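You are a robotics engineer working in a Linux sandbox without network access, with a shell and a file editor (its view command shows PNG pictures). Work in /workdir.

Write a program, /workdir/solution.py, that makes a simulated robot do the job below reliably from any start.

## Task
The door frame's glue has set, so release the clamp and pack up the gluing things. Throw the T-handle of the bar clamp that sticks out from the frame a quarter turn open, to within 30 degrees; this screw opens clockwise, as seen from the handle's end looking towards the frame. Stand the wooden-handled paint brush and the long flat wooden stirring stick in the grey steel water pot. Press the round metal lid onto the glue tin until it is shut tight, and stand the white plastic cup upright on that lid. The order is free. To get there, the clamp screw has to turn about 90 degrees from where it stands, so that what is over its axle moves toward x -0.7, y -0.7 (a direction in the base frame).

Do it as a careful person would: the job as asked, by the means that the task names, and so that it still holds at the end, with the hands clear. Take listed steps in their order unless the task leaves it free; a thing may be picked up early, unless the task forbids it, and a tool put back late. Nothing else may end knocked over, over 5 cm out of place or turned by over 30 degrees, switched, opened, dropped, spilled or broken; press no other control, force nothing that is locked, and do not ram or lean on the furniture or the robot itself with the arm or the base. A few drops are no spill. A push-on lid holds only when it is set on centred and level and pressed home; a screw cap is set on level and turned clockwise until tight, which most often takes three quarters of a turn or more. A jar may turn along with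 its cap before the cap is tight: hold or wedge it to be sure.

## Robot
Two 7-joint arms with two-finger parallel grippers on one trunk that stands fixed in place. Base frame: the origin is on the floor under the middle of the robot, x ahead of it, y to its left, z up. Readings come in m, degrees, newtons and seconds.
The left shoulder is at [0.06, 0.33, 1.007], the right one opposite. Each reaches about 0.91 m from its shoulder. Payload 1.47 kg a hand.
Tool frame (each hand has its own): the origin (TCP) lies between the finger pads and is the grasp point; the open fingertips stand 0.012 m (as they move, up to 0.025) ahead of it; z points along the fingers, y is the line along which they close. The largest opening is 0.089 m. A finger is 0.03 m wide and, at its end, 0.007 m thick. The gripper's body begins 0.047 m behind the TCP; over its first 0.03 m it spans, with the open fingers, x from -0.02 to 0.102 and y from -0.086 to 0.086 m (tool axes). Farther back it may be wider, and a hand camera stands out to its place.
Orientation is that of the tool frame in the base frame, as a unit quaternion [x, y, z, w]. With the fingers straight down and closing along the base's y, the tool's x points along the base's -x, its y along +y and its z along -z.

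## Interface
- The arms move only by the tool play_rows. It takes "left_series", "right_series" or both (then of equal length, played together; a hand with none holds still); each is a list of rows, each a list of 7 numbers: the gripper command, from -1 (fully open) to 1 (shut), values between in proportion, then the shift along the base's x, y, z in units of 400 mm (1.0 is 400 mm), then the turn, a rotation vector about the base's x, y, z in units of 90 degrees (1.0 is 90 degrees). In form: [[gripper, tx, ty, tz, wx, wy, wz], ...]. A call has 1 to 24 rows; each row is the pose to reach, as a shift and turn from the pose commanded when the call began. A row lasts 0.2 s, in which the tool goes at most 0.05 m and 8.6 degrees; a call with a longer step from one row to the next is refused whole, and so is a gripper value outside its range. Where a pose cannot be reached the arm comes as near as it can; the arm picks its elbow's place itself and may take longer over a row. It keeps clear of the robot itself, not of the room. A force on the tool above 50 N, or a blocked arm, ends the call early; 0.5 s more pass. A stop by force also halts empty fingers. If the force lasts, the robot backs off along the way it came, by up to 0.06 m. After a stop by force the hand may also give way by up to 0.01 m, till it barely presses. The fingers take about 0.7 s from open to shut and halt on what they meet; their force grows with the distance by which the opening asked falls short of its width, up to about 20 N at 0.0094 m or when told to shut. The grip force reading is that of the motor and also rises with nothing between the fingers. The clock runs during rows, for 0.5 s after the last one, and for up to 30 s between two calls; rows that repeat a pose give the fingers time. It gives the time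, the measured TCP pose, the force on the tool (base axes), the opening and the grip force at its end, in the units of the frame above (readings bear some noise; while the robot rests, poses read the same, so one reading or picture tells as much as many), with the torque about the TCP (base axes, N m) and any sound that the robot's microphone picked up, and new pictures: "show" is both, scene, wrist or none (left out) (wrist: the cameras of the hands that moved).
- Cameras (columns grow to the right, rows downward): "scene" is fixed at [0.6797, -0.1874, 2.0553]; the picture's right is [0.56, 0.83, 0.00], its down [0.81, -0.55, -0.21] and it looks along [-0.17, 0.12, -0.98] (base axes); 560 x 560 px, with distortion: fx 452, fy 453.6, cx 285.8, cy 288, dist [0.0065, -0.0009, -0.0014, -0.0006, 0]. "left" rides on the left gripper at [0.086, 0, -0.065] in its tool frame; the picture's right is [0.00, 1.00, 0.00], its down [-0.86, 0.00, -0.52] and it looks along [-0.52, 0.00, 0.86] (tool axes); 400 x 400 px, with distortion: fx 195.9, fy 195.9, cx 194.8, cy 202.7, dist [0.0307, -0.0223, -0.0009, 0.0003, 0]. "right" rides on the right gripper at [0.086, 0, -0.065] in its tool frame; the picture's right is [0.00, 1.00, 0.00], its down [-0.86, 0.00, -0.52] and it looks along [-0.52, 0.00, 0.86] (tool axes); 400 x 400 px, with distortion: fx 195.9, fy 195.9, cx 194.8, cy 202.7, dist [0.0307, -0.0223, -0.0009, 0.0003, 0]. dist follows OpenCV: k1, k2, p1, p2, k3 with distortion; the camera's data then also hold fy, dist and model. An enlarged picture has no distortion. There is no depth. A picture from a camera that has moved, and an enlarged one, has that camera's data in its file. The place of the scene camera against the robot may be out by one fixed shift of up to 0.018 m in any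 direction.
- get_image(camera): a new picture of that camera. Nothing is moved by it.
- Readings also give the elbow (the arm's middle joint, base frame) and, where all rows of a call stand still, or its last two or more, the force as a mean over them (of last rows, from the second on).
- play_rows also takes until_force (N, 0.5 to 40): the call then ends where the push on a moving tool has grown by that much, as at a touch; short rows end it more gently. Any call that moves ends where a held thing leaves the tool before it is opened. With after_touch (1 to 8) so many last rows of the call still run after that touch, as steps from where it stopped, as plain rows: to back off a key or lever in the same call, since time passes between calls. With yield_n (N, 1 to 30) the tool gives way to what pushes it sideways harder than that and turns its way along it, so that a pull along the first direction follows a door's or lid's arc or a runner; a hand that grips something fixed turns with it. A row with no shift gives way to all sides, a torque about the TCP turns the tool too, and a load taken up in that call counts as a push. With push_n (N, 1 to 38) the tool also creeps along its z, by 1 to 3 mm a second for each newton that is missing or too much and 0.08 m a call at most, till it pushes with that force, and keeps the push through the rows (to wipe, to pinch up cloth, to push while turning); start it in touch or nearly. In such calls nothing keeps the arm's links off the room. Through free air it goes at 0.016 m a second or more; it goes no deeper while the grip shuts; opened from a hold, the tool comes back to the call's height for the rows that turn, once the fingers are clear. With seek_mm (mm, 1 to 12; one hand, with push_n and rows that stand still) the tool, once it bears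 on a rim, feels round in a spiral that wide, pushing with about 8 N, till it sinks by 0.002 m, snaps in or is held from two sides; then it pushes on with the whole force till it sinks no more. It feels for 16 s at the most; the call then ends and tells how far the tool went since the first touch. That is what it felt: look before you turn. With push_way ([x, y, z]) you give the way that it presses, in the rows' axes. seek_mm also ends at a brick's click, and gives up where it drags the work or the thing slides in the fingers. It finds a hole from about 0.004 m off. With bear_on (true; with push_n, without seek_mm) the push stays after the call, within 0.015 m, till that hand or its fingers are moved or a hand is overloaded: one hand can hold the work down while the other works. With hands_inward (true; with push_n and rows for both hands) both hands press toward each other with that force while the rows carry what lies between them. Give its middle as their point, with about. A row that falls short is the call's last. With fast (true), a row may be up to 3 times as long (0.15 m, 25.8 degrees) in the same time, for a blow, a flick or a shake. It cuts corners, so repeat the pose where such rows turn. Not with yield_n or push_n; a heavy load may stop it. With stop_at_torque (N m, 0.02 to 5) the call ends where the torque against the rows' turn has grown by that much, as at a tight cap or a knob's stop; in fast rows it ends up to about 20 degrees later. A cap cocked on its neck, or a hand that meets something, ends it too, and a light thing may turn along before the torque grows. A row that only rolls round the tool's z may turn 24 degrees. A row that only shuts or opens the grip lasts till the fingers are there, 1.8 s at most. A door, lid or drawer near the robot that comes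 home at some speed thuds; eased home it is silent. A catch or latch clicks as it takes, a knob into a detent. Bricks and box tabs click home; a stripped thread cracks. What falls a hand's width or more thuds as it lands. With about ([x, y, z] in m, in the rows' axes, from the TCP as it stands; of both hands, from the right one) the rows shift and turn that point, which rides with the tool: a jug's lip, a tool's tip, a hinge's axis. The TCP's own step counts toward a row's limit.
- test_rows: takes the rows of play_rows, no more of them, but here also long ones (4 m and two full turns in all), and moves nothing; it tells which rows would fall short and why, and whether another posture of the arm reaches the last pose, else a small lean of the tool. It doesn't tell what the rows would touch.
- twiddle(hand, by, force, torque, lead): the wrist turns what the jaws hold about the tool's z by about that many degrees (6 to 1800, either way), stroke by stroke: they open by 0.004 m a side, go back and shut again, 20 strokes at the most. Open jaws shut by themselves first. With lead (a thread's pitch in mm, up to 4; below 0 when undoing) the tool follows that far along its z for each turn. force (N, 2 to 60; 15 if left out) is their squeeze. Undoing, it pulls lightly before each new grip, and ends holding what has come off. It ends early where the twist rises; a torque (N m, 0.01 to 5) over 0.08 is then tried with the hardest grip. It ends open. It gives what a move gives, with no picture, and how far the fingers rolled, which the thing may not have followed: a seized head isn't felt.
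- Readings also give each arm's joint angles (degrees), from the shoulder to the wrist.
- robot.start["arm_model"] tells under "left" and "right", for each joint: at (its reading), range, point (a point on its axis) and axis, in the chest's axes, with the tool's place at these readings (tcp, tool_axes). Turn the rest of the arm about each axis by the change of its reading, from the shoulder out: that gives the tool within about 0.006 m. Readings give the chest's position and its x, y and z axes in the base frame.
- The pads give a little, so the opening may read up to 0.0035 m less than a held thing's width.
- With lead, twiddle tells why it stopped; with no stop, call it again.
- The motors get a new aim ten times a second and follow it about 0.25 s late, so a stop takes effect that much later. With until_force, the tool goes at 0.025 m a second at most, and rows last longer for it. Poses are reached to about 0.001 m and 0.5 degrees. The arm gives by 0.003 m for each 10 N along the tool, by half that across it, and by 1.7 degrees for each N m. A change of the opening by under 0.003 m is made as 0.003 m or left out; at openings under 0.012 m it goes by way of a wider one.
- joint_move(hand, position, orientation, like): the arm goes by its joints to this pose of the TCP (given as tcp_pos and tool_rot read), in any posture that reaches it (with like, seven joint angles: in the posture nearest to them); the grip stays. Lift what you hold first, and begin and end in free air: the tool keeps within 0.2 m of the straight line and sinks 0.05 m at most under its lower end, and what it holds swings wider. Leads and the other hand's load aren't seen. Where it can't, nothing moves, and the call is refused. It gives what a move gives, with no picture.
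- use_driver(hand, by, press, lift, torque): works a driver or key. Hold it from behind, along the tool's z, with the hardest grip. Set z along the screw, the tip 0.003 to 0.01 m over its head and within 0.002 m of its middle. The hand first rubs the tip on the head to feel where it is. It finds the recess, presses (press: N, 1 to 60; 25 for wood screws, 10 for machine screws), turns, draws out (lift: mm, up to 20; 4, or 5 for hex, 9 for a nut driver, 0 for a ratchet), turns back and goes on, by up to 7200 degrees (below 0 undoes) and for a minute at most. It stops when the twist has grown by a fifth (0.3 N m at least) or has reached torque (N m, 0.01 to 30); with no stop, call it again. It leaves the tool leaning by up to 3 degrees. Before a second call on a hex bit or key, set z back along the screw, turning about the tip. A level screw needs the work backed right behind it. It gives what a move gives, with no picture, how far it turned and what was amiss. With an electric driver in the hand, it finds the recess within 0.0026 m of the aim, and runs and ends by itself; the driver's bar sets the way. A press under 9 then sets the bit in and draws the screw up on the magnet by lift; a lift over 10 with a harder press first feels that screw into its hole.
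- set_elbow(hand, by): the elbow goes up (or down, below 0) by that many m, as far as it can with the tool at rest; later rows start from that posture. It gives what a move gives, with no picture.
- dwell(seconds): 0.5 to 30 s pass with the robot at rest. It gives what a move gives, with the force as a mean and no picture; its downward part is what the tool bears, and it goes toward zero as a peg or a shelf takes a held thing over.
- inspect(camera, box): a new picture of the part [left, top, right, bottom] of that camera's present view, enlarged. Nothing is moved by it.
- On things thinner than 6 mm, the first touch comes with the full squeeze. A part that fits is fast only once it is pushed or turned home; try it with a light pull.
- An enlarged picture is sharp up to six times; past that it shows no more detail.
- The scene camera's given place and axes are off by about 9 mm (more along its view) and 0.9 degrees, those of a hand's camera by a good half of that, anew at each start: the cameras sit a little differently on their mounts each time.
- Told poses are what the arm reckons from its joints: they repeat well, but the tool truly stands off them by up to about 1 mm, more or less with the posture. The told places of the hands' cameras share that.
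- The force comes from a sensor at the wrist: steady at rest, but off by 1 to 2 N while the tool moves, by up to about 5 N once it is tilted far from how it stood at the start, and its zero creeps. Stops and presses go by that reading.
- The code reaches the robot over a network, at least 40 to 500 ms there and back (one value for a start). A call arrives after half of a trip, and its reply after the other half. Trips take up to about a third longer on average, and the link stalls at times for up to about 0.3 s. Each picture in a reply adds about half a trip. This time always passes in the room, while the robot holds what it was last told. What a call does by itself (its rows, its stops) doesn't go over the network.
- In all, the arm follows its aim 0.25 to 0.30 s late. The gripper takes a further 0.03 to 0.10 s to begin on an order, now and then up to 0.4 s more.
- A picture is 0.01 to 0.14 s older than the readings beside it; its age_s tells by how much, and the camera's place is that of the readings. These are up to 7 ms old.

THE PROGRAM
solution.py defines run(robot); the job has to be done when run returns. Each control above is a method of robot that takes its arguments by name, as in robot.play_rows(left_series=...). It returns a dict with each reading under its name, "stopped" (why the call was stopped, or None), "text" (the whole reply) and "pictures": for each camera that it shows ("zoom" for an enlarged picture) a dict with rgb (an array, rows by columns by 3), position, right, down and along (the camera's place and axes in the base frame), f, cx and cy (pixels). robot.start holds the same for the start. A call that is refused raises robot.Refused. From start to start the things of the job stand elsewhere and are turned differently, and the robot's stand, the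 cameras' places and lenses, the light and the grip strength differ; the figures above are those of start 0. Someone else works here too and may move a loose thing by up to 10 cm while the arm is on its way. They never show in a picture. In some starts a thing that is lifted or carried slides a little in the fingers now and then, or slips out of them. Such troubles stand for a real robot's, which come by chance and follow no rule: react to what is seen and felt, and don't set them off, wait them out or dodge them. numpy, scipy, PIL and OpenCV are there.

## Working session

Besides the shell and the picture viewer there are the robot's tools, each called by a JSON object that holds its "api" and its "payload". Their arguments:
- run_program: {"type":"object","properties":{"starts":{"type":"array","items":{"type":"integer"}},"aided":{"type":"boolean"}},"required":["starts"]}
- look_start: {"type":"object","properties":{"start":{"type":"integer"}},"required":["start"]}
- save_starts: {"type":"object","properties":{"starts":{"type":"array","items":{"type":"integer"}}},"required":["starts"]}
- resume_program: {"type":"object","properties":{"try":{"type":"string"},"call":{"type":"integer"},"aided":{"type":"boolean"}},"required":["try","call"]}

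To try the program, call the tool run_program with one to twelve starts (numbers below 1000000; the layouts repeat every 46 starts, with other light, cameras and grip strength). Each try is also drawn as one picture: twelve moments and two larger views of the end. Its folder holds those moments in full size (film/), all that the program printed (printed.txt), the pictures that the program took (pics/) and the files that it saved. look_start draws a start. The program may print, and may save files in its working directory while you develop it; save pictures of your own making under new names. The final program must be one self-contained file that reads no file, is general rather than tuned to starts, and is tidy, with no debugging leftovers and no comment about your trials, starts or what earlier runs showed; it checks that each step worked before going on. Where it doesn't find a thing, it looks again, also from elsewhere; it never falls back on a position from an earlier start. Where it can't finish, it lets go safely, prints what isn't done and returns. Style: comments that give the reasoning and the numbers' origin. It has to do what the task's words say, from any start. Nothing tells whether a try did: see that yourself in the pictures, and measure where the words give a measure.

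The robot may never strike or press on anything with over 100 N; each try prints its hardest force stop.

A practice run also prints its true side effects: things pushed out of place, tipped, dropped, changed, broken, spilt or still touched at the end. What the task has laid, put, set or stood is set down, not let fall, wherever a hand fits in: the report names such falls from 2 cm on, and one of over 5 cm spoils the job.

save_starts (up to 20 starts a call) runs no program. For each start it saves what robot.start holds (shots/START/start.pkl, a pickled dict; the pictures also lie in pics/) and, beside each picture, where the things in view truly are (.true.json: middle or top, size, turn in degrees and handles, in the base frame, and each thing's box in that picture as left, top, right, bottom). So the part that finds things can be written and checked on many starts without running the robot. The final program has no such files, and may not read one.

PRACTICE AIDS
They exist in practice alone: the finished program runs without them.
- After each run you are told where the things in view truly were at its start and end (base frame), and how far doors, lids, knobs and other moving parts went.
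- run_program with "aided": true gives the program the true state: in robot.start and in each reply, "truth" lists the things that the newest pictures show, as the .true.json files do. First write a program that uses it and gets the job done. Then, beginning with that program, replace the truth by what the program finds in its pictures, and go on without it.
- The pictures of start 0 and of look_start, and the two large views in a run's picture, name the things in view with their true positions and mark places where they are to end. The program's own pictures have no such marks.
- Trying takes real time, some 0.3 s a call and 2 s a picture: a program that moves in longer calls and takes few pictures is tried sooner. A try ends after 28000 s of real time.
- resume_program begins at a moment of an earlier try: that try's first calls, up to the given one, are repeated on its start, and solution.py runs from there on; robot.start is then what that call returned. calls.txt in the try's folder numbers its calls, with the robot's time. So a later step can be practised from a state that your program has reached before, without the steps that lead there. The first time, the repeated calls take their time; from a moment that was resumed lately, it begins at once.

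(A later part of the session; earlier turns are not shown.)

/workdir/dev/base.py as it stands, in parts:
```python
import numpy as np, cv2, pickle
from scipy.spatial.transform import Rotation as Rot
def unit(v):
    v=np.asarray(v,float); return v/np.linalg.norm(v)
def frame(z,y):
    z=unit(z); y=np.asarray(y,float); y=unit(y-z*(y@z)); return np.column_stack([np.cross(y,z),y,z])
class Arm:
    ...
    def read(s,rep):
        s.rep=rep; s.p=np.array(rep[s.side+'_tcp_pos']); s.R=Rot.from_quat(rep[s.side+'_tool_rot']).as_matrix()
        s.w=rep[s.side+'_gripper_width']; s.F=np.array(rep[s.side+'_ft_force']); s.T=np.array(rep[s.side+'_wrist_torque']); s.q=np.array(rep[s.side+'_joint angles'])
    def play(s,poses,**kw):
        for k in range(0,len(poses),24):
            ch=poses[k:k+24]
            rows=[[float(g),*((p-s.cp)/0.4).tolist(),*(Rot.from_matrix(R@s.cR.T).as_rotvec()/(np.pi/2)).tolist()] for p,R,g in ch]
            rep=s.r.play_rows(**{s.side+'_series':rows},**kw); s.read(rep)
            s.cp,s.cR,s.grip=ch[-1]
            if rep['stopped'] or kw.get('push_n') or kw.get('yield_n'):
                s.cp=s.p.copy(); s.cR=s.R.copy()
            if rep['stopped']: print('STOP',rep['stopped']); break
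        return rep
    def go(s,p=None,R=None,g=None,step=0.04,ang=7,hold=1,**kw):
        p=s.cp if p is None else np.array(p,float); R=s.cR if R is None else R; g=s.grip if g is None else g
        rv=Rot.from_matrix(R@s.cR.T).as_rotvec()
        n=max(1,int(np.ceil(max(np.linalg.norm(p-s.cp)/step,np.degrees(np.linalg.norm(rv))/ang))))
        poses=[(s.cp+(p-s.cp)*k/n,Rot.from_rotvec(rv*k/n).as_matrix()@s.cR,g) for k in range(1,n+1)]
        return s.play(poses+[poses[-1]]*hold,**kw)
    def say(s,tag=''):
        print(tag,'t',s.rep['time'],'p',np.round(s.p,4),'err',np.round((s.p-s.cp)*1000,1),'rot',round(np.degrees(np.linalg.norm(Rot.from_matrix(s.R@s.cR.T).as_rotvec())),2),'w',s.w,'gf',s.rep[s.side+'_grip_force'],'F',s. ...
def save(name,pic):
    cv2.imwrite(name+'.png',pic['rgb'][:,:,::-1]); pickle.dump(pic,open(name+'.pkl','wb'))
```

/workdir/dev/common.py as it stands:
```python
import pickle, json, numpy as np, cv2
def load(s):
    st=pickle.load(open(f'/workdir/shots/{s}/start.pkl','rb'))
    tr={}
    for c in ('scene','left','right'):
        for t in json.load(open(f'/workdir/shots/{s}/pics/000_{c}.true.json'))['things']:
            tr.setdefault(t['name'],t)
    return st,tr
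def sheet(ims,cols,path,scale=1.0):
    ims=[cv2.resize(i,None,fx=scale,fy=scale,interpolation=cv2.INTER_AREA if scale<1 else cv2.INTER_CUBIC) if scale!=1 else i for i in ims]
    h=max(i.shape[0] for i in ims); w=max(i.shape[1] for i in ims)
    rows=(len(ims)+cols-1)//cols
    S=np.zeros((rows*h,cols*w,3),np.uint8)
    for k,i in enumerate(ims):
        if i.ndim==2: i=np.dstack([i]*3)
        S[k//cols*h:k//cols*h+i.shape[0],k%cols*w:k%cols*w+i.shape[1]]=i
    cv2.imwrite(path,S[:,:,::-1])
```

View /workdir/viz/a.png

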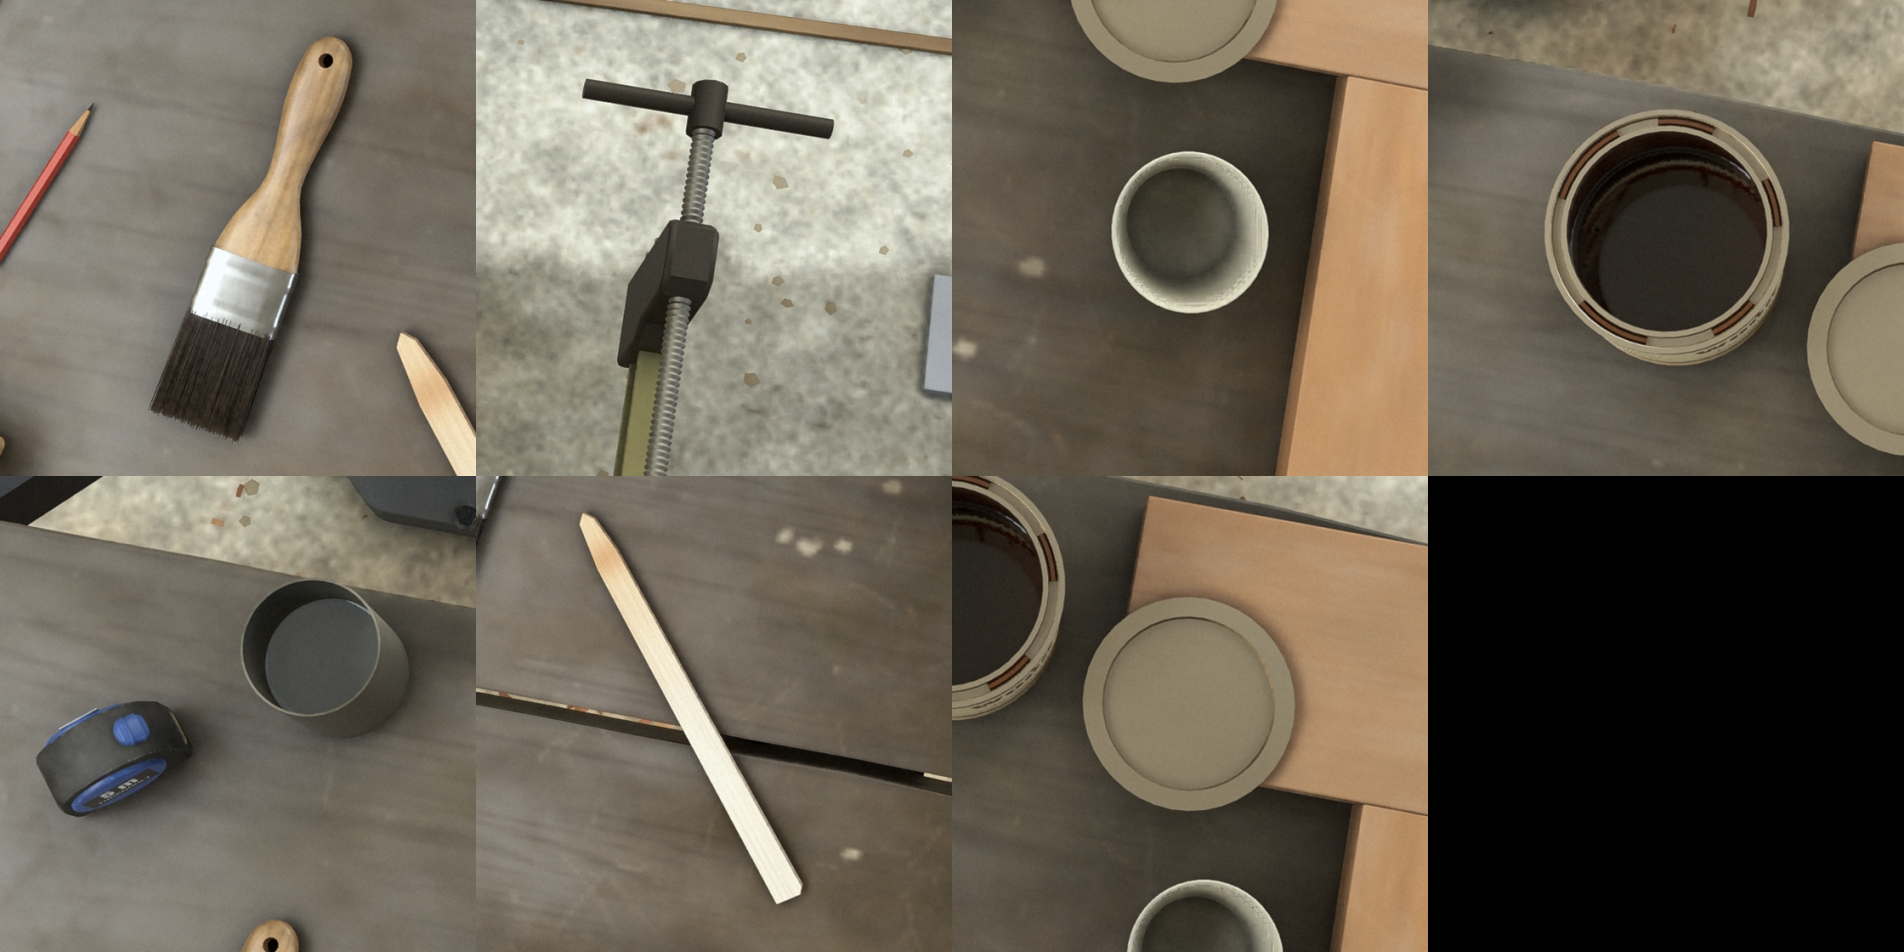

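View /workdir/viz/b.png

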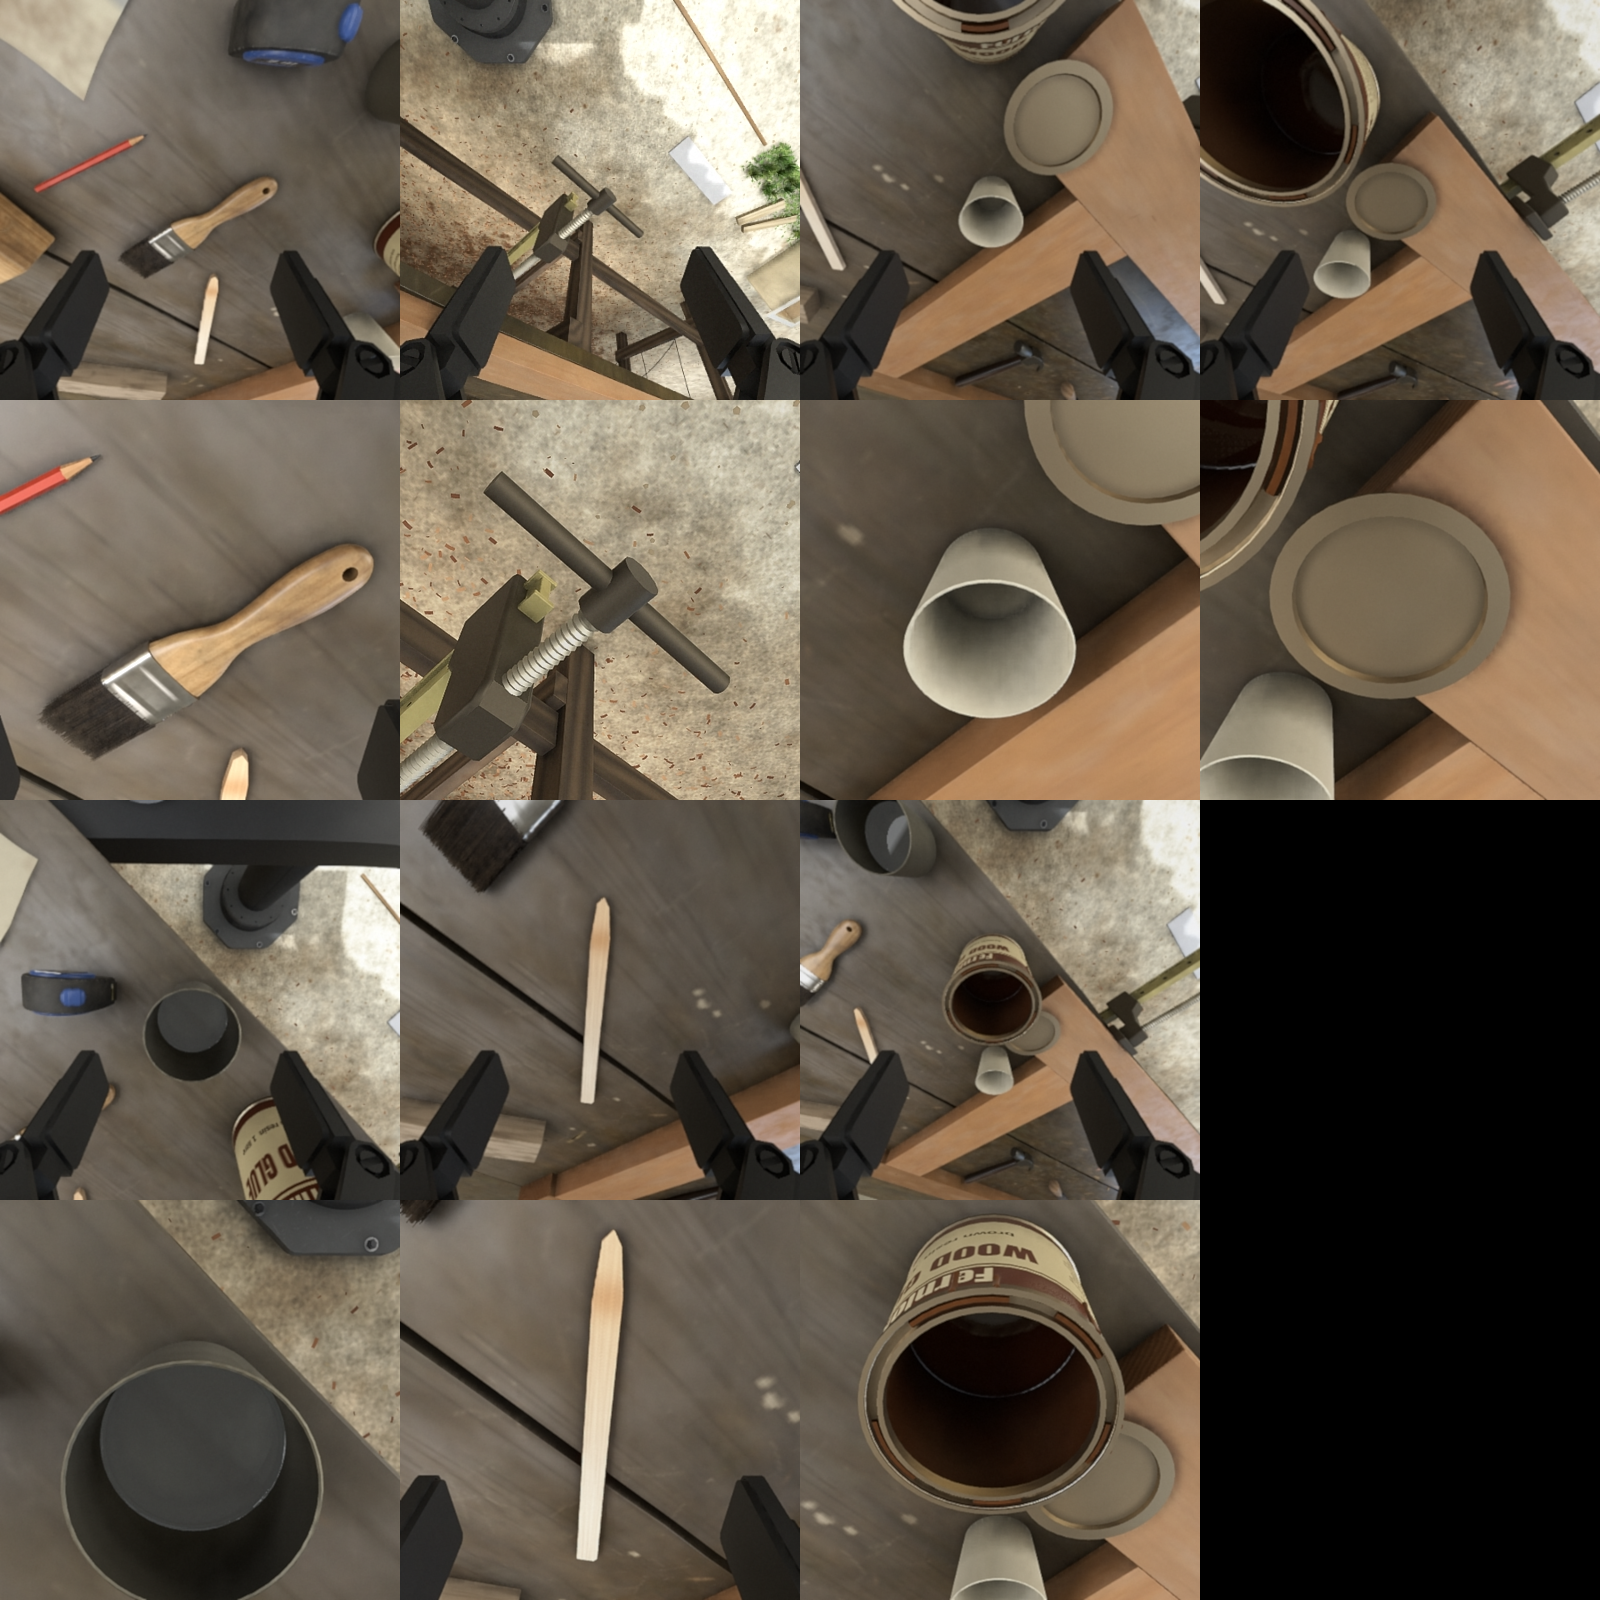

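```bash
cd /workdir
python3 - <<'E'
s=open('dev/base.py').read()
s=s.replace("""            if rep['stopped'] or kw.get""","""            ex=[l for l in rep['text'].split('\\n') if not l.startswith(('left_','right_','chest','time')) and 'joints allow' not in l]
            if ex: print('   TEXT',ex)
            if rep['stopped'] or np.linalg.norm(s.p-s.cp)>0.004 and np.linalg.norm(s.F)<4 or kw.get""")
s=s.replace("import numpy as np, cv2, pickle","import numpy as np, cv2, pickle\nnp.set_printoptions(suppress=True,linewidth=200)\ndef G(w): return float(np.clip(1-2*w/0.089,-1,1))")
open('dev/base.py','w').write(s)
E
cat > dev/ex2.py <<'E'
def run(robot):
    T={t['name']:t for t in robot.start['truth']}
    R=Arm(robot,'right')
    def Dn(a): return frame([0,0,-1],[-np.sin(np.radians(a)),np.cos(np.radians(a)),0])
    R.go([0.45,-0.3,1.1],Dn(80)); R.say('turn+')
    R.go([0.45,-0.3,1.1],Dn(160)); R.say('turn+')
    R.go([0.66,-0.33,0.95],Dn(180)); R.say()
    for w in [0.089,0.08,0.07,0.06,0.045,0.03,0.02,0.0]:
        R.go([0.66,-0.33,0.835],g=G(w),hold=4)
        R.go([0.66,-0.33,0.80],step=0.003,until_force=3,hold=0); R.say('touch %.3f'%w)
        R.go(R.cp+[0,0,0.01])
    R.go([0.66,-0.33,0.95],g=G(0.062))
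    lid=np.array(T['tin lid']['centre']); tin=np.array(T['glue tin']['centre'])
    R.go([lid[0],lid[1],0.95],Dn(180+22)); R.say()
    R.go([lid[0],lid[1],0.88]); R.say()
    R.go([lid[0],lid[1],0.85],step=0.003,until_force=2,hold=0,show='wrist'); R.say('lid touch')
    for w in [0.066,0.07,0.074,0.078]:
        R.go(g=G(w),hold=3); R.say('open %.3f'%w)
    R.go(R.cp+[0,0,0.02],step=0.01,show='wrist'); R.say('lift')
    print([t for t in R.rep['truth'] if t['name']=='tin lid'])
    save('lift',R.rep['pictures']['right'])
    R.go(R.cp+[0,0,-0.03],step=0.003,until_force=2,hold=0); R.say('down')
    R.go(g=G(0.062),hold=3); R.go(R.cp+[0,0,0.05],show='wrist')
E
cat dev/base.py dev/ex2.py > solution.py
```

```text
(no output)
```

{"api": "run_program", "payload": {"starts": [0], "aided": true}}

```text
start 0: the program crashed; ended at 7 s after 6 calls; force stops 0; side effects: none; picture: runs/006_start0/film.png
truly, at the start (base frame, m): clamp screw middle [0.495, 0.322, 0.824], turned to -0.0 degrees (shut -5400.0, open 1980.0); paint brush middle [0.546, -0.461, 0.808], turned -53.0 degrees; brush water pot middle [0.38, -0.27, 0.847], turned -37.0 degrees; glue tin middle [0.551, -0.158, 0.869], turned 52.0 degrees; stirring stick middle [0.785, -0.437, 0.804], turned 176.0 degrees; glue cup middle [0.773, -0.154, 0.838], turned 52.0 degrees; tin lid middle [0.665, -0.085, 0.847], turned 45.0 degrees; tape measure middle [0.354, -0.396, 0.833], turned 85.0 degrees
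truly, at the end (base frame, m): clamp screw middle [0.495, 0.322, 0.824], turned to -0.0 degrees (shut -5400.0, open 1980.0); paint brush middle [0.546, -0.461, 0.808], turned -53.0 degrees; brush water pot middle [0.38, -0.27, 0.847], turned -37.0 degrees; glue tin middle [0.551, -0.158, 0.869], turned 52.0 degrees; stirring stick middle [0.785, -0.437, 0.804], turned 176.0 degrees; glue cup middle [0.773, -0.154, 0.838], turned 52.0 degrees; tin lid middle [0.665, -0.085, 0.847], turned 45.0 degrees; tape measure middle [0.354, -0.396, 0.833], turned 85.0 degrees; red pencil middle [0.463, -0.58, 0.803], turned 115.0 degrees
truly, parts that move: clamp screw turns from -5400 (shut) to 1980 (open) degrees: -0 at the start, -0 to -0 on the way, -0 at the end
   TEXT ["right hand out of reach, approached as far as the arm can: row 12 (row 12: the arm would meet the robot's body; short by 0.016 m and 8.0 degrees)"]
turn+ t 3.1 p [ 0.4402 -0.2904  1.1069] err [0. 0. 0.] rot 0.0 w 0.0889 gf 0.1 F [ 0.   0.1 -0.1] T [-0.01  0.01  0.  ] q [ 148.3  -94.3  -23.5  101.4  -74.4  155.5 -175.4]
   TEXT ["right hand out of reach, approached as far as the arm can: row 1 (row 1: the arm would meet the robot's body; short by 0.001 m and 7.0 degrees)"]
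turn+ t 4.0 p [ 0.4399 -0.2905  1.1069] err [0. 0. 0.] rot 0.0 w 0.0889 gf 0.0 F [0.2 0.1 0. ] T [0.   0.04 0.  ] q [ 148.2  -94.2  -23.6  101.5  -74.4  155.5 -175.3]
   TEXT ["right hand out of reach, approached as far as the arm can: row 1 (row 1: the arm would meet the robot's body; short by 0.017 m and 7.0 degrees)"]
 t 4.9 p [ 0.4399 -0.2905  1.1069] err [0. 0. 0.] rot 0.0 w 0.0889 gf 0.1 F [0.1 0.  0. ] T [0.01 0.01 0.  ] q [ 148.2  -94.2  -23.6  101.5  -74.4  155.5 -175.3]
   TEXT ["right hand out of reach, approached as far as the arm can: row 1 (row 1: the arm would meet the robot's body; short by 0.038 m and 0.0 degrees)"]
   TEXT ["right hand out of reach, approached as far as the arm can: row 2 (row 2: the arm would meet the robot's body; short by 0.006 m and 0.0 degrees)"]
Traceback (most recent call last):
  File "solution.py", line 46, in run
    R.go([0.66,-0.33,0.80],step=0.003,until_force=3,hold=0); R.say('touch %.3f'%w)
    ~~~~^^^^^^^^^^^^^^^^^^^^^^^^^^^^^^^^^^^^^^^^^^^^^^^^^^^
  File "solution.py", line 32, in go
    return s.play(poses+[poses[-1]]*hold,**kw)
           ~~~~~~^^^^^^^^^^^^^^^^^^^^^^^^^^^^^
  File "solution.py", line 19, in play
    rep=s.r.play_rows(**{s.side+'_series':rows},**kw); s.read(rep)
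Refused: row 1 steps farther than a row can; nothing moved
```

```bash
cd /workdir; python3 - <<'E'
s=open('dev/base.py').read()
s=s.replace("if rep['stopped']: print('STOP',rep['stopped']); break","if rep['stopped'] or 'out of reach' in rep['text']: print('STOP',rep['stopped']); s.cp=s.p.copy(); s.cR=s.R.copy(); break")
open('dev/base.py','w').write(s)
s=open('dev/ex2.py').read()
s=s.replace("Dn(80)","Dn(-80)").replace("Dn(160)","Dn(-160)")
open('dev/ex2.py','w').write(s)
E
cat dev/base.py dev/ex2.py > solution.py
```

```text
(no output)
```

{"api": "run_program", "payload": {"starts": [0], "aided": true}}

```text
start 0: the program ran to its end; ended at 71 s after 39 calls; force stops 0; side effects: none; picture: runs/007_start0/film.png
truly, at the start (base frame, m): clamp screw middle [0.495, 0.322, 0.824], turned to -0.0 degrees (shut -5400.0, open 1980.0); paint brush middle [0.546, -0.461, 0.808], turned -53.0 degrees; brush water pot middle [0.38, -0.27, 0.847], turned -37.0 degrees; glue tin middle [0.551, -0.158, 0.869], turned 52.0 degrees; stirring stick middle [0.785, -0.437, 0.804], turned 176.0 degrees; glue cup middle [0.773, -0.154, 0.838], turned 52.0 degrees; tin lid middle [0.665, -0.085, 0.847], turned 45.0 degrees; tape measure middle [0.354, -0.396, 0.833], turned 85.0 degrees
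truly, at the end (base frame, m): clamp screw middle [0.495, 0.322, 0.824], turned to -0.0 degrees (shut -5400.0, open 1980.0); paint brush middle [0.546, -0.461, 0.808], turned -53.0 degrees; brush water pot middle [0.38, -0.27, 0.847], turned -37.0 degrees; glue tin middle [0.551, -0.158, 0.869], turned 52.0 degrees; stirring stick middle [0.785, -0.437, 0.804], turned 176.0 degrees; glue cup middle [0.773, -0.154, 0.838], turned 52.0 degrees; tin lid middle [0.665, -0.085, 0.847], turned 45.0 degrees; clamp jaw middle [0.678, 0.137, 0.784], slid to -0.0 (shut -0.06, open 0.022); sill rail middle [1.051, -0.232, 0.822], turned 135.0 degrees; tape measure middle [0.354, -0.396, 0.833], turned 85.0 degrees
truly, parts that move: clamp screw turns from -5400 (shut) to 1980 (open) degrees: -0 at the start, -0 to -0 on the way, -0 at the end; clamp jaw slides from -60 (shut) to 22 (open) mm: -0 at the start, -0 to -0 on the way, -0 at the end
p [ 0.6604 -0.3295  0.8242] err [0. 0. 0.] rot 0.0 w 0.0 gf 16.3 F [0.  0.2 0. ] T [-0.03  0.01  0.  ] q [ 20.7  36.6 -25.4  93.7  18.4  53.8 -11.2]
 t 53.5 p [ 0.6645 -0.0853  0.9503] err [-0.5 -0.3  0.3] rot 0.16 w 0.0619 gf 0.1 F [0.1 0.  0.2] T [ 0.    0.02 -0.01] q [ 33.   40.2 -18.3  64.2  12.1  77.4  -5.8]
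 t 54.8 p [ 0.6643 -0.0852  0.8805] err [-0.7 -0.2  0.5] rot 0.19 w 0.0619 gf 0.1 F [0.1 0.1 0. ] T [-0.01  0.01 -0.01] q [ 33.4  42.2 -17.2  72.4  12.6  67.3  -6.4]
   TEXT ["stopped in row 5 (right hand): the force on the tool changed by as much as was asked; the commanded pose now lies on the row's line, as far along as the tool got"]
STOP stopped in row 5 (right hand): the force on the tool changed by as much as was asked; the commanded pose now lies on the row's line, as far along as the tool got
lid touch t 56.6 p [ 0.6645 -0.0853  0.8713] err [0. 0. 0.] rot 0.0 w 0.0619 gf 0.1 F [0.  0.2 0.7] T [-0.04  0.03  0.  ] q [ 33.4  42.7 -17.1  73.1  12.6  66.1  -6.5]
open 0.066 t 58.2 p [ 0.6645 -0.0854  0.8713] err [ 0.  -0.1  0. ] rot 0.0 w 0.0661 gf 0.0 F [0.2 0.1 0. ] T [-0.03  0.03  0.  ] q [ 33.4  42.7 -17.1  73.1  12.6  66.1  -6.5]
open 0.070 t 59.8 p [ 0.6645 -0.0853  0.8713] err [0. 0. 0.] rot 0.0 w 0.0699 gf 0.0 F [0.2 0.1 0. ] T [-0.03  0.04  0.  ] q [ 33.4  42.7 -17.1  73.1  12.6  66.1  -6.5]
open 0.074 t 61.3 p [ 0.6646 -0.0854  0.8713] err [ 0.1 -0.1  0. ] rot 0.0 w 0.0741 gf 0.0 F [0.2 0.  0. ] T [0.   0.03 0.  ] q [ 33.4  42.7 -17.1  73.1  12.6  66.1  -6.5]
open 0.078 t 62.8 p [ 0.6646 -0.0854  0.8713] err [ 0.1 -0.1  0. ] rot 0.0 w 0.0779 gf 0.0 F [0.2 0.1 0. ] T [-0.02  0.03  0.01] q [ 33.4  42.7 -17.1  73.1  12.6  66.1  -6.5]
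lift t 64.4 p [ 0.6644 -0.0851  0.8911] err [-0.1  0.2 -0.2] rot 0.0 w 0.0779 gf 0.1 F [ 0.1  0.1 -0.2] T [-0.01  0.03 -0.01] q [ 33.2  41.6 -17.1  71.6  12.2  68.7  -6.2]
[{'name': 'tin lid', 'centre': [0.665, -0.085, 0.847], 'size': [0.11, 0.11, 0.007], 'yaw': 45.0, 'tilt': 0, 'foot_top_z': [0.843, 0.85]}]
   TEXT ["stopped in row 11 (right hand): the force on the tool changed by as much as was asked; the commanded pose now lies on the row's line, as far along as the tool got"]
STOP stopped in row 11 (right hand): the force on the tool changed by as much as was asked; the commanded pose now lies on the row's line, as far along as the tool got
down t 67.3 p [ 0.6646 -0.085   0.8668] err [0. 0. 0.] rot 0.0 w 0.0783 gf 0.6 F [-0.3 -0.2  0.6] T [ 0.    0.02 -0.01] q [ 33.1  42.9 -16.6  73.4  12.4  65.5  -6.3]
```

```bash
cd /workdir/runs/007_start0; grep -E "^touch|^turn" printed.txt | cut -c1-170; ls pics | grep png | tr '\n' ' '; cd /workdir/dev; python3 -c "
from common import *
import glob
d='../runs/007_start0/pics/'
ims=[cv2.imread(f)[:,:,::-1] for f in sorted(glob.glob(d+'*right.png'))[1:]]
sheet(ims,3,'../viz/a.png',1.5)"
```

```text
turn+ t 3.3 p [ 0.45   -0.3003  1.0999] err [ 0.  -0.3 -0.1] rot 0.25 w 0.0889 gf 0.1 F [ 0.1 -0.2  0.1] T [0.04 0.02 0.  ] q [ 46.9 -20.9 -34.3 111.8 -11.6  85.8 -84.9]
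turn+ t 6.6 p [ 0.4498 -0.2995  1.0999] err [-0.2  0.5 -0.1] rot 0.14 w 0.0889 gf 0.0 F [0.  0.  0.1] T [0. 0. 0.] q [ 33.7 -18.5 -24.1 112.   -7.4  85.   -8.4]
touch 0.089 t 13.9 p [ 0.6604 -0.33    0.8124] err [0. 0. 0.] rot 0.0 w 0.0889 gf 0.1 F [ 0.  -0.1  0.6] T [0.01 0.02 0.01] q [ 21.9  38.2 -26.9  94.   20.5  52.8 -12.5]
touch 0.080 t 19.2 p [ 0.6597 -0.3304  0.8158] err [0. 0. 0.] rot 0.0 w 0.0802 gf 0.4 F [ 0.1 -0.4  0.9] T [0.06 0.01 0.  ] q [ 21.7  37.7 -26.6  94.1  20.   53.  -12.3]
touch 0.070 t 24.2 p [ 0.6603 -0.3297  0.8189] err [0. 0. 0.] rot 0.0 w 0.0699 gf 0.1 F [0.2 0.  0.7] T [0.03 0.04 0.  ] q [ 21.5  37.4 -26.4  93.8  19.6  53.4 -12. ]
touch 0.060 t 29.1 p [ 0.6603 -0.3297  0.8211] err [0. 0. 0.] rot 0.0 w 0.06 gf 0.1 F [ 0.1 -0.2  0.7] T [0.03 0.02 0.  ] q [ 21.3  37.1 -26.2  93.8  19.3  53.6 -11.8]
touch 0.045 t 33.9 p [ 0.6599 -0.3305  0.8238] err [0. 0. 0.] rot 0.0 w 0.0448 gf 0.3 F [-0.1  0.   0.2] T [0.02 0.01 0.  ] q [ 21.1  36.8 -26.   93.8  18.9  53.8 -11.6]
touch 0.030 t 38.6 p [ 0.6595 -0.3296  0.825 ] err [0. 0. 0.] rot 0.0 w 0.03 gf 0.1 F [ 0.4 -0.1  0.4] T [0.01 0.04 0.  ] q [ 21.1  36.5 -25.9  94.   18.7  53.8 -11.4]
touch 0.020 t 43.4 p [ 0.6602 -0.3303  0.8253] err [0. 0. 0.] rot 0.0 w 0.0201 gf 0.0 F [ 0.2 -0.1  0.1] T [ 0.01  0.04 -0.01] q [ 20.9  36.6 -25.7  93.7  18.5  53.9 -11.
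touch 0.000 t 48.3 p [ 0.6604 -0.3295  0.8242] err [0. 0. 0.] rot 0.0 w 0.0 gf 16.3 F [0.  0.2 0. ] T [-0.03  0.01  0.  ] q [ 20.7  36.6 -25.4  93.7  18.4  53.8 -11.2]
000_left.png 000_right.png 000_scene.png 040_right.png 046_right.png 050_right.png 
```

View /workdir/viz/a.png

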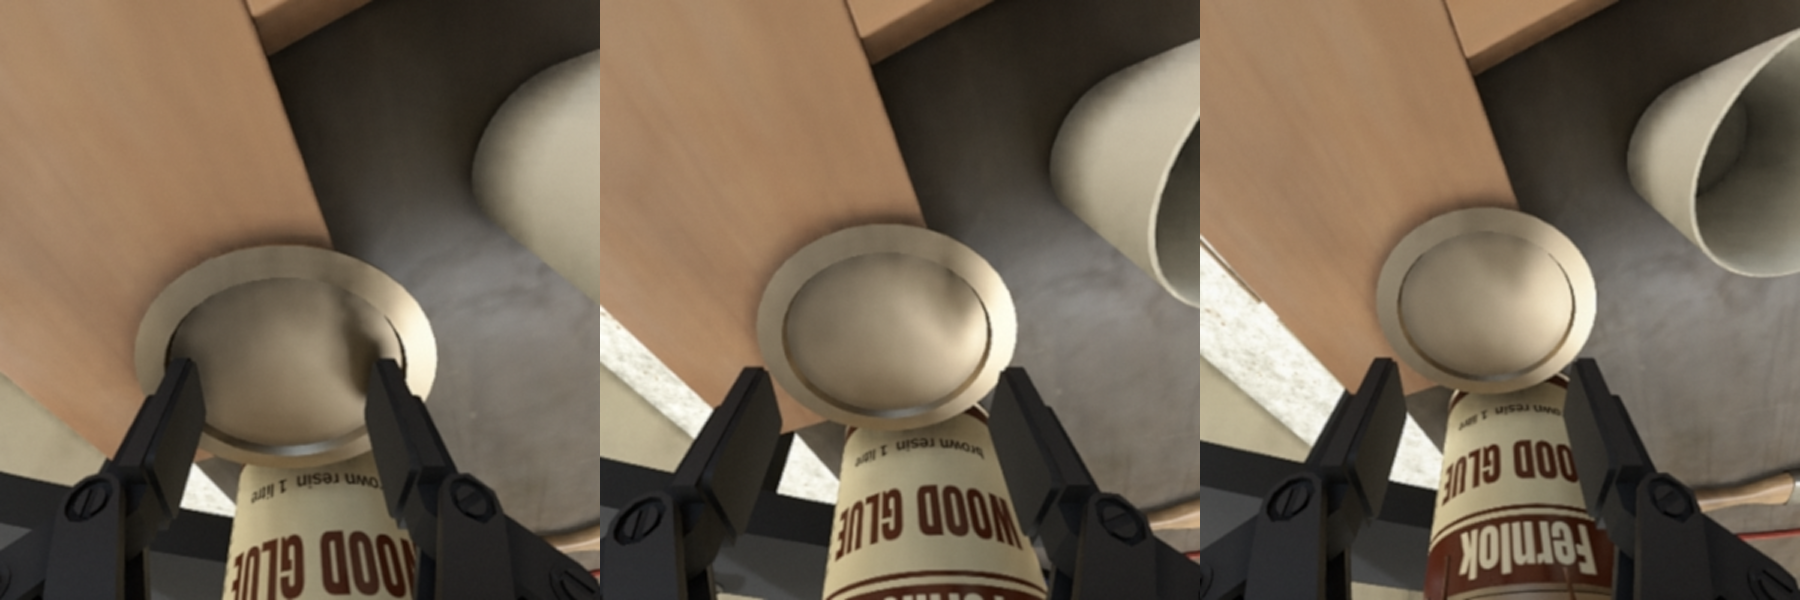

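```bash
cd /workdir
cat > dev/ex3.py <<'E'
def run(robot):
    T={t['name']:t for t in robot.start['truth']}
    R=Arm(robot,'right'); L=Arm(robot,'left')
    def Dn(a): return frame([0,0,-1],[-np.sin(np.radians(a)),np.cos(np.radians(a)),0])
    R.go([0.45,-0.3,1.1],Dn(-80)); R.go([0.45,-0.3,1.1],Dn(-160))
    lid=np.array(T['tin lid']['centre']); tin=np.array(T['glue tin']['centre']); pot=np.array(T['brush water pot']['centre'])
    R.go([lid[0],lid[1],1.05],Dn(180+22),g=G(0.004),hold=3)
    R.go([lid[0],lid[1],0.885]); R.go([lid[0],lid[1],0.85],step=0.003,until_force=4,hold=0); R.say('lid centre')
    R.go(R.cp+[0,0,0.05],g=-1,hold=4)
    # chord grip
    x=R.cR[:,0]
    p=lid-x*(0.0330+0.015); 
    R.go([p[0],p[1],0.875]); R.go([p[0],p[1],0.845],step=0.003,until_force=2,hold=0); R.say('chord down')
    R.go(R.cp+[0,0,0.001],show='wrist')
    for w in [0.085,0.08,0.075]:
        R.go(g=G(w),hold=3); R.say('close %.3f'%w)
        print([t['centre'] for t in robot.get_image(camera='right')['truth'] if t['name']=='tin lid'])
    R.go(R.cp+[0,0,0.015],step=0.01,show='wrist'); R.say('lift')
    print([t for t in R.rep['truth'] if t['name']=='tin lid'])
    R.go(R.cp+[0,0,-0.03],step=0.003,until_force=2,hold=0); R.say('down')
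    R.go(g=-1,hold=3); R.go(R.cp+[0,0,0.03],show='wrist')
    R.go([0.6,-0.12,1.05],g=G(0.004))
    R.go([tin[0],tin[1],0.975]); R.go([tin[0],tin[1],0.945],step=0.003,until_force=2,hold=0); R.say('tin centre')
    R.go([tin[0],tin[1],0.975]); 
    y=R.cR[:,1]
    for r in (0.036,0.04,0.044):
        q=tin+y*r
        R.go([q[0],q[1],0.972]); R.go([q[0],q[1],0.95],step=0.003,until_force=2,hold=0); R.say('tin r %.3f'%r); R.go([q[0],q[1],0.972])
    R.go([0.55,-0.2,1.1])
    R.go([0.5,-0.1,1.1],frame([1,0.0,0],[0,1,0])@np.diag([-1,-1,1]),g=G(0.03)); R.say('level')
    c=robot.start['pictures']['scene']
    def box(p,h):
        d=np.array(p)-c['position']; u=c['cx']+c['f']*(d@c['right'])/(d@c['along']); v=c['cy']+c['f']*(d@c['down'])/(d@c['along']); return [int(u-h),int(v-h),int(u+h),int(v+h)]
    save('g1',robot.inspect(camera='scene',box=box(R.p-R.R[:,2]*0.1,100))['pictures']['zoom'])
    R.go(R=frame([1,0.0,0],[0,0,1])); R.say('rolled')
    save('g2',robot.inspect(camera='scene',box=box(R.p-R.R[:,2]*0.1,100))['pictures']['zoom'])
    pickle.dump((R.p,R.R),open('g2pose.pkl','wb'))
E
cat dev/base.py dev/ex3.py > solution.py
```

```text
(no output)
```

{"api": "run_program", "payload": {"starts": [0], "aided": true}}

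```text
start 0: the program ran to its end; ended at 63 s after 37 calls; force stops 0; side effects: none; picture: runs/008_start0/film.png
truly, at the start (base frame, m): clamp screw middle [0.495, 0.322, 0.824], turned to -0.0 degrees (shut -5400.0, open 1980.0); paint brush middle [0.546, -0.461, 0.808], turned -53.0 degrees; brush water pot middle [0.38, -0.27, 0.847], turned -37.0 degrees; glue tin middle [0.551, -0.158, 0.869], turned 52.0 degrees; stirring stick middle [0.785, -0.437, 0.804], turned 176.0 degrees; glue cup middle [0.773, -0.154, 0.838], turned 52.0 degrees; tin lid middle [0.665, -0.085, 0.847], turned 45.0 degrees; tape measure middle [0.354, -0.396, 0.833], turned 85.0 degrees
truly, at the end (base frame, m): clamp screw middle [0.495, 0.322, 0.824], turned to -0.0 degrees (shut -5400.0, open 1980.0); paint brush middle [0.546, -0.461, 0.808], turned -53.0 degrees; brush water pot middle [0.38, -0.27, 0.847], turned -37.0 degrees; glue tin middle [0.551, -0.158, 0.869], turned 52.0 degrees; stirring stick middle [0.785, -0.437, 0.804], turned 176.0 degrees; glue cup middle [0.773, -0.154, 0.838], turned 52.0 degrees; tin lid middle [0.672, -0.082, 0.847], turned 46.0 degrees; tape measure middle [0.354, -0.396, 0.833], turned 85.0 degrees; clamp jaw middle [0.678, 0.137, 0.784], slid to -0.0 (shut -0.06, open 0.022)
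truly, parts that move: clamp screw turns from -5400 (shut) to 1980 (open) degrees: -0 at the start, -0 to -0 on the way, -0 at the end; clamp jaw slides from -60 (shut) to 22 (open) mm: -0 at the start, -0 to -0 on the way, -0 at the end
nged by as much as was asked; the commanded pose now lies on the row's line, as far along as the tool got"]
STOP stopped in row 6 (right hand): the force on the tool changed by as much as was asked; the commanded pose now lies on the row's line, as far along as the tool got
down t 29.9 p [ 0.6205 -0.1034  0.8607] err [0. 0. 0.] rot 0.0 w 0.0756 gf 0.1 F [0.  0.  0.7] T [0.   0.02 0.01] q [ 37.5  33.3 -19.3  90.9  12.2  58.   -7.4]
tin centre t 39.3 p [ 0.5514 -0.1572  0.945 ] err [0.4 0.8 0. ] rot 0.11 w 0.0046 gf 0.2 F [0.2 0.  0.1] T [0.01 0.04 0.  ] q [ 37.8  11.4 -19.8 107.3   4.3  62.1  -5.7]
   TEXT ["stopped in row 8 (right hand): the force on the tool changed by as much as was asked; the commanded pose now lies on the row's line, as far along as the tool got"]
STOP stopped in row 8 (right hand): the force on the tool changed by as much as was asked; the commanded pose now lies on the row's line, as far along as the tool got
tin r 0.036 t 43.9 p [ 0.5645 -0.1911  0.9548] err [0. 0. 0.] rot 0.0 w 0.0046 gf 0.1 F [-0.1 -0.1  0.7] T [0.   0.02 0.  ] q [ 34.6  11.5 -20.7 105.6   4.4  63.7  -9.7]
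   TEXT ["stopped in row 5 (right hand): the force on the tool changed by as much as was asked; the commanded pose now lies on the row's line, as far along as the tool got"]
STOP stopped in row 5 (right hand): the force on the tool changed by as much as was asked; the commanded pose now lies on the row's line, as far along as the tool got
tin r 0.040 t 48.0 p [ 0.5666 -0.1949  0.9628] err [0. 0. 0.] rot 0.0 w 0.0046 gf 0.1 F [0.  0.  0.1] T [-0.01  0.    0.  ] q [ 34.   11.3 -20.6 104.6   4.2  64.9 -10.1]
   TEXT ["stopped in row 6 (right hand): the force on the tool changed by as much as was asked; the commanded pose now lies on the row's line, as far along as the tool got"]
STOP stopped in row 6 (right hand): the force on the tool changed by as much as was asked; the commanded pose now lies on the row's line, as far along as the tool got
tin r 0.044 t 52.0 p [ 0.5676 -0.1986  0.9628] err [0. 0. 0.] rot 0.0 w 0.0046 gf 0.0 F [ 0.1 -0.2  0.2] T [0.03 0.02 0.  ] q [ 33.5  11.2 -20.5 104.6   4.2  65.  -10.5]
level t 58.7 p [ 0.4994 -0.1003  1.1001] err [-0.6 -0.3  0.1] rot 0.0 w 0.0304 gf 0.1 F [ 0.1 -0.4  0. ] T [-0.01  0.    0.06] q [  -3.4  -28.3   40.7  145.9 -121.2   38.2  149. ]
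rolled t 62.5 p [ 0.4992 -0.1001  1.1002] err [-0.8 -0.1  0.2] rot 0.16 w 0.0304 gf 0.2 F [ 0.  -0.2 -0.1] T [-0.01 -0.02  0.03] q [ -21.8  -38.8   54.6  143.6 -122.3   26.    68.6]
```

```bash
cd /workdir/runs/008_start0; grep -vE "TEXT|STOP" printed.txt | cut -c1-150 | head -12;  cd /workdir/dev; python3 -c "
from common import *
import glob
d='../runs/008_start0/'
ims=[cv2.resize(cv2.imread(f)[:,:,::-1],(560,560)) for f in sorted(glob.glob(d+'pics/*right.png'))[1:]]
ims=[ims[0],ims[2],ims[4],cv2.imread(d+'g1.png')[:,:,::-1],cv2.imread(d+'g2.png')[:,:,::-1],cv2.resize(cv2.imread(sorted(glob.glob(d+'film/*'))[-1])[:,:,::-1],(560,560))]
sheet(ims,3,'../viz/a.png',1)"; ls ../runs/008_start0/film
```

```text
lid centre t 13.3 p [ 0.665  -0.0849  0.8754] err [0. 0. 0.] rot 0.0 w 0.003 gf 0.4 F [ 0.1 -0.2  0.7] T [0.03 0.01 0.  ] q [ 35.   42.9 -19.7  72.7  
chord down t 19.2 p [ 0.6207 -0.1032  0.8563] err [0. 0. 0.] rot 0.0 w 0.0889 gf 0.1 F [ 0.3 -0.2  0.4] T [0.03 0.04 0.  ] q [ 37.6  33.6 -19.5  91.1 
close 0.085 t 21.9 p [ 0.6206 -0.103   0.8575] err [-0.1  0.2  0.2] rot 0.0 w 0.0847 gf 0.1 F [ 0.2 -0.1  0.4] T [0.04 0.03 0.  ] q [ 37.6  33.5 -19.5
[[0.667, -0.084, 0.847]]
close 0.080 t 24.0 p [ 0.6208 -0.1026  0.859 ] err [0.1 0.6 1.7] rot 0.36 w 0.0806 gf 1.5 F [-0.5  0.8  2.6] T [ 0.14  0.12 -0.01] q [ 37.5  33.4 -19.
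[[0.669, -0.082, 0.847]]
close 0.075 t 26.2 p [ 0.6207 -0.1014  0.8599] err [0.  1.8 2.6] rot 0.36 w 0.0768 gf 2.7 F [-1.9  0.9  5.2] T [0.22 0.19 0.04] q [ 37.4  33.5 -19.3  
[[0.67, -0.081, 0.847]]
lift t 27.8 p [ 0.6206 -0.1029  0.8722] err [-0.1  0.3 -0.1] rot 0.26 w 0.0756 gf 0.1 F [ 0.2 -0.3 -0.1] T [0.04 0.03 0.  ] q [ 37.8  32.5 -19.7  90.2
[{'name': 'tin lid', 'centre': [0.672, -0.082, 0.847], 'size': [0.11, 0.11, 0.007], 'yaw': 46.0, 'tilt': 0, 'foot_top_z': [0.843, 0.85]}]
down t 29.9 p [ 0.6205 -0.1034  0.8607] err [0. 0. 0.] rot 0.0 w 0.0756 gf 0.1 F [0.  0.  0.7] T [0.   0.02 0.01] q [ 37.5  33.3 -19.3  90.9  12.2  58
tin centre t 39.3 p [ 0.5514 -0.1572  0.945 ] err [0.4 0.8 0. ] rot 0.11 w 0.0046 gf 0.2 F [0.2 0.  0.1] T [0.01 0.04 0.  ] q [ 37.8  11.4 -19.8 107.3
00_0s.png
01_7s.png
02_13s.png
03_19s.png
04_26s.png
05_32s.png
06_32s.png
07_39s.png
08_45s.png
09_50s.png
10_59s.png
11_63s.png
```

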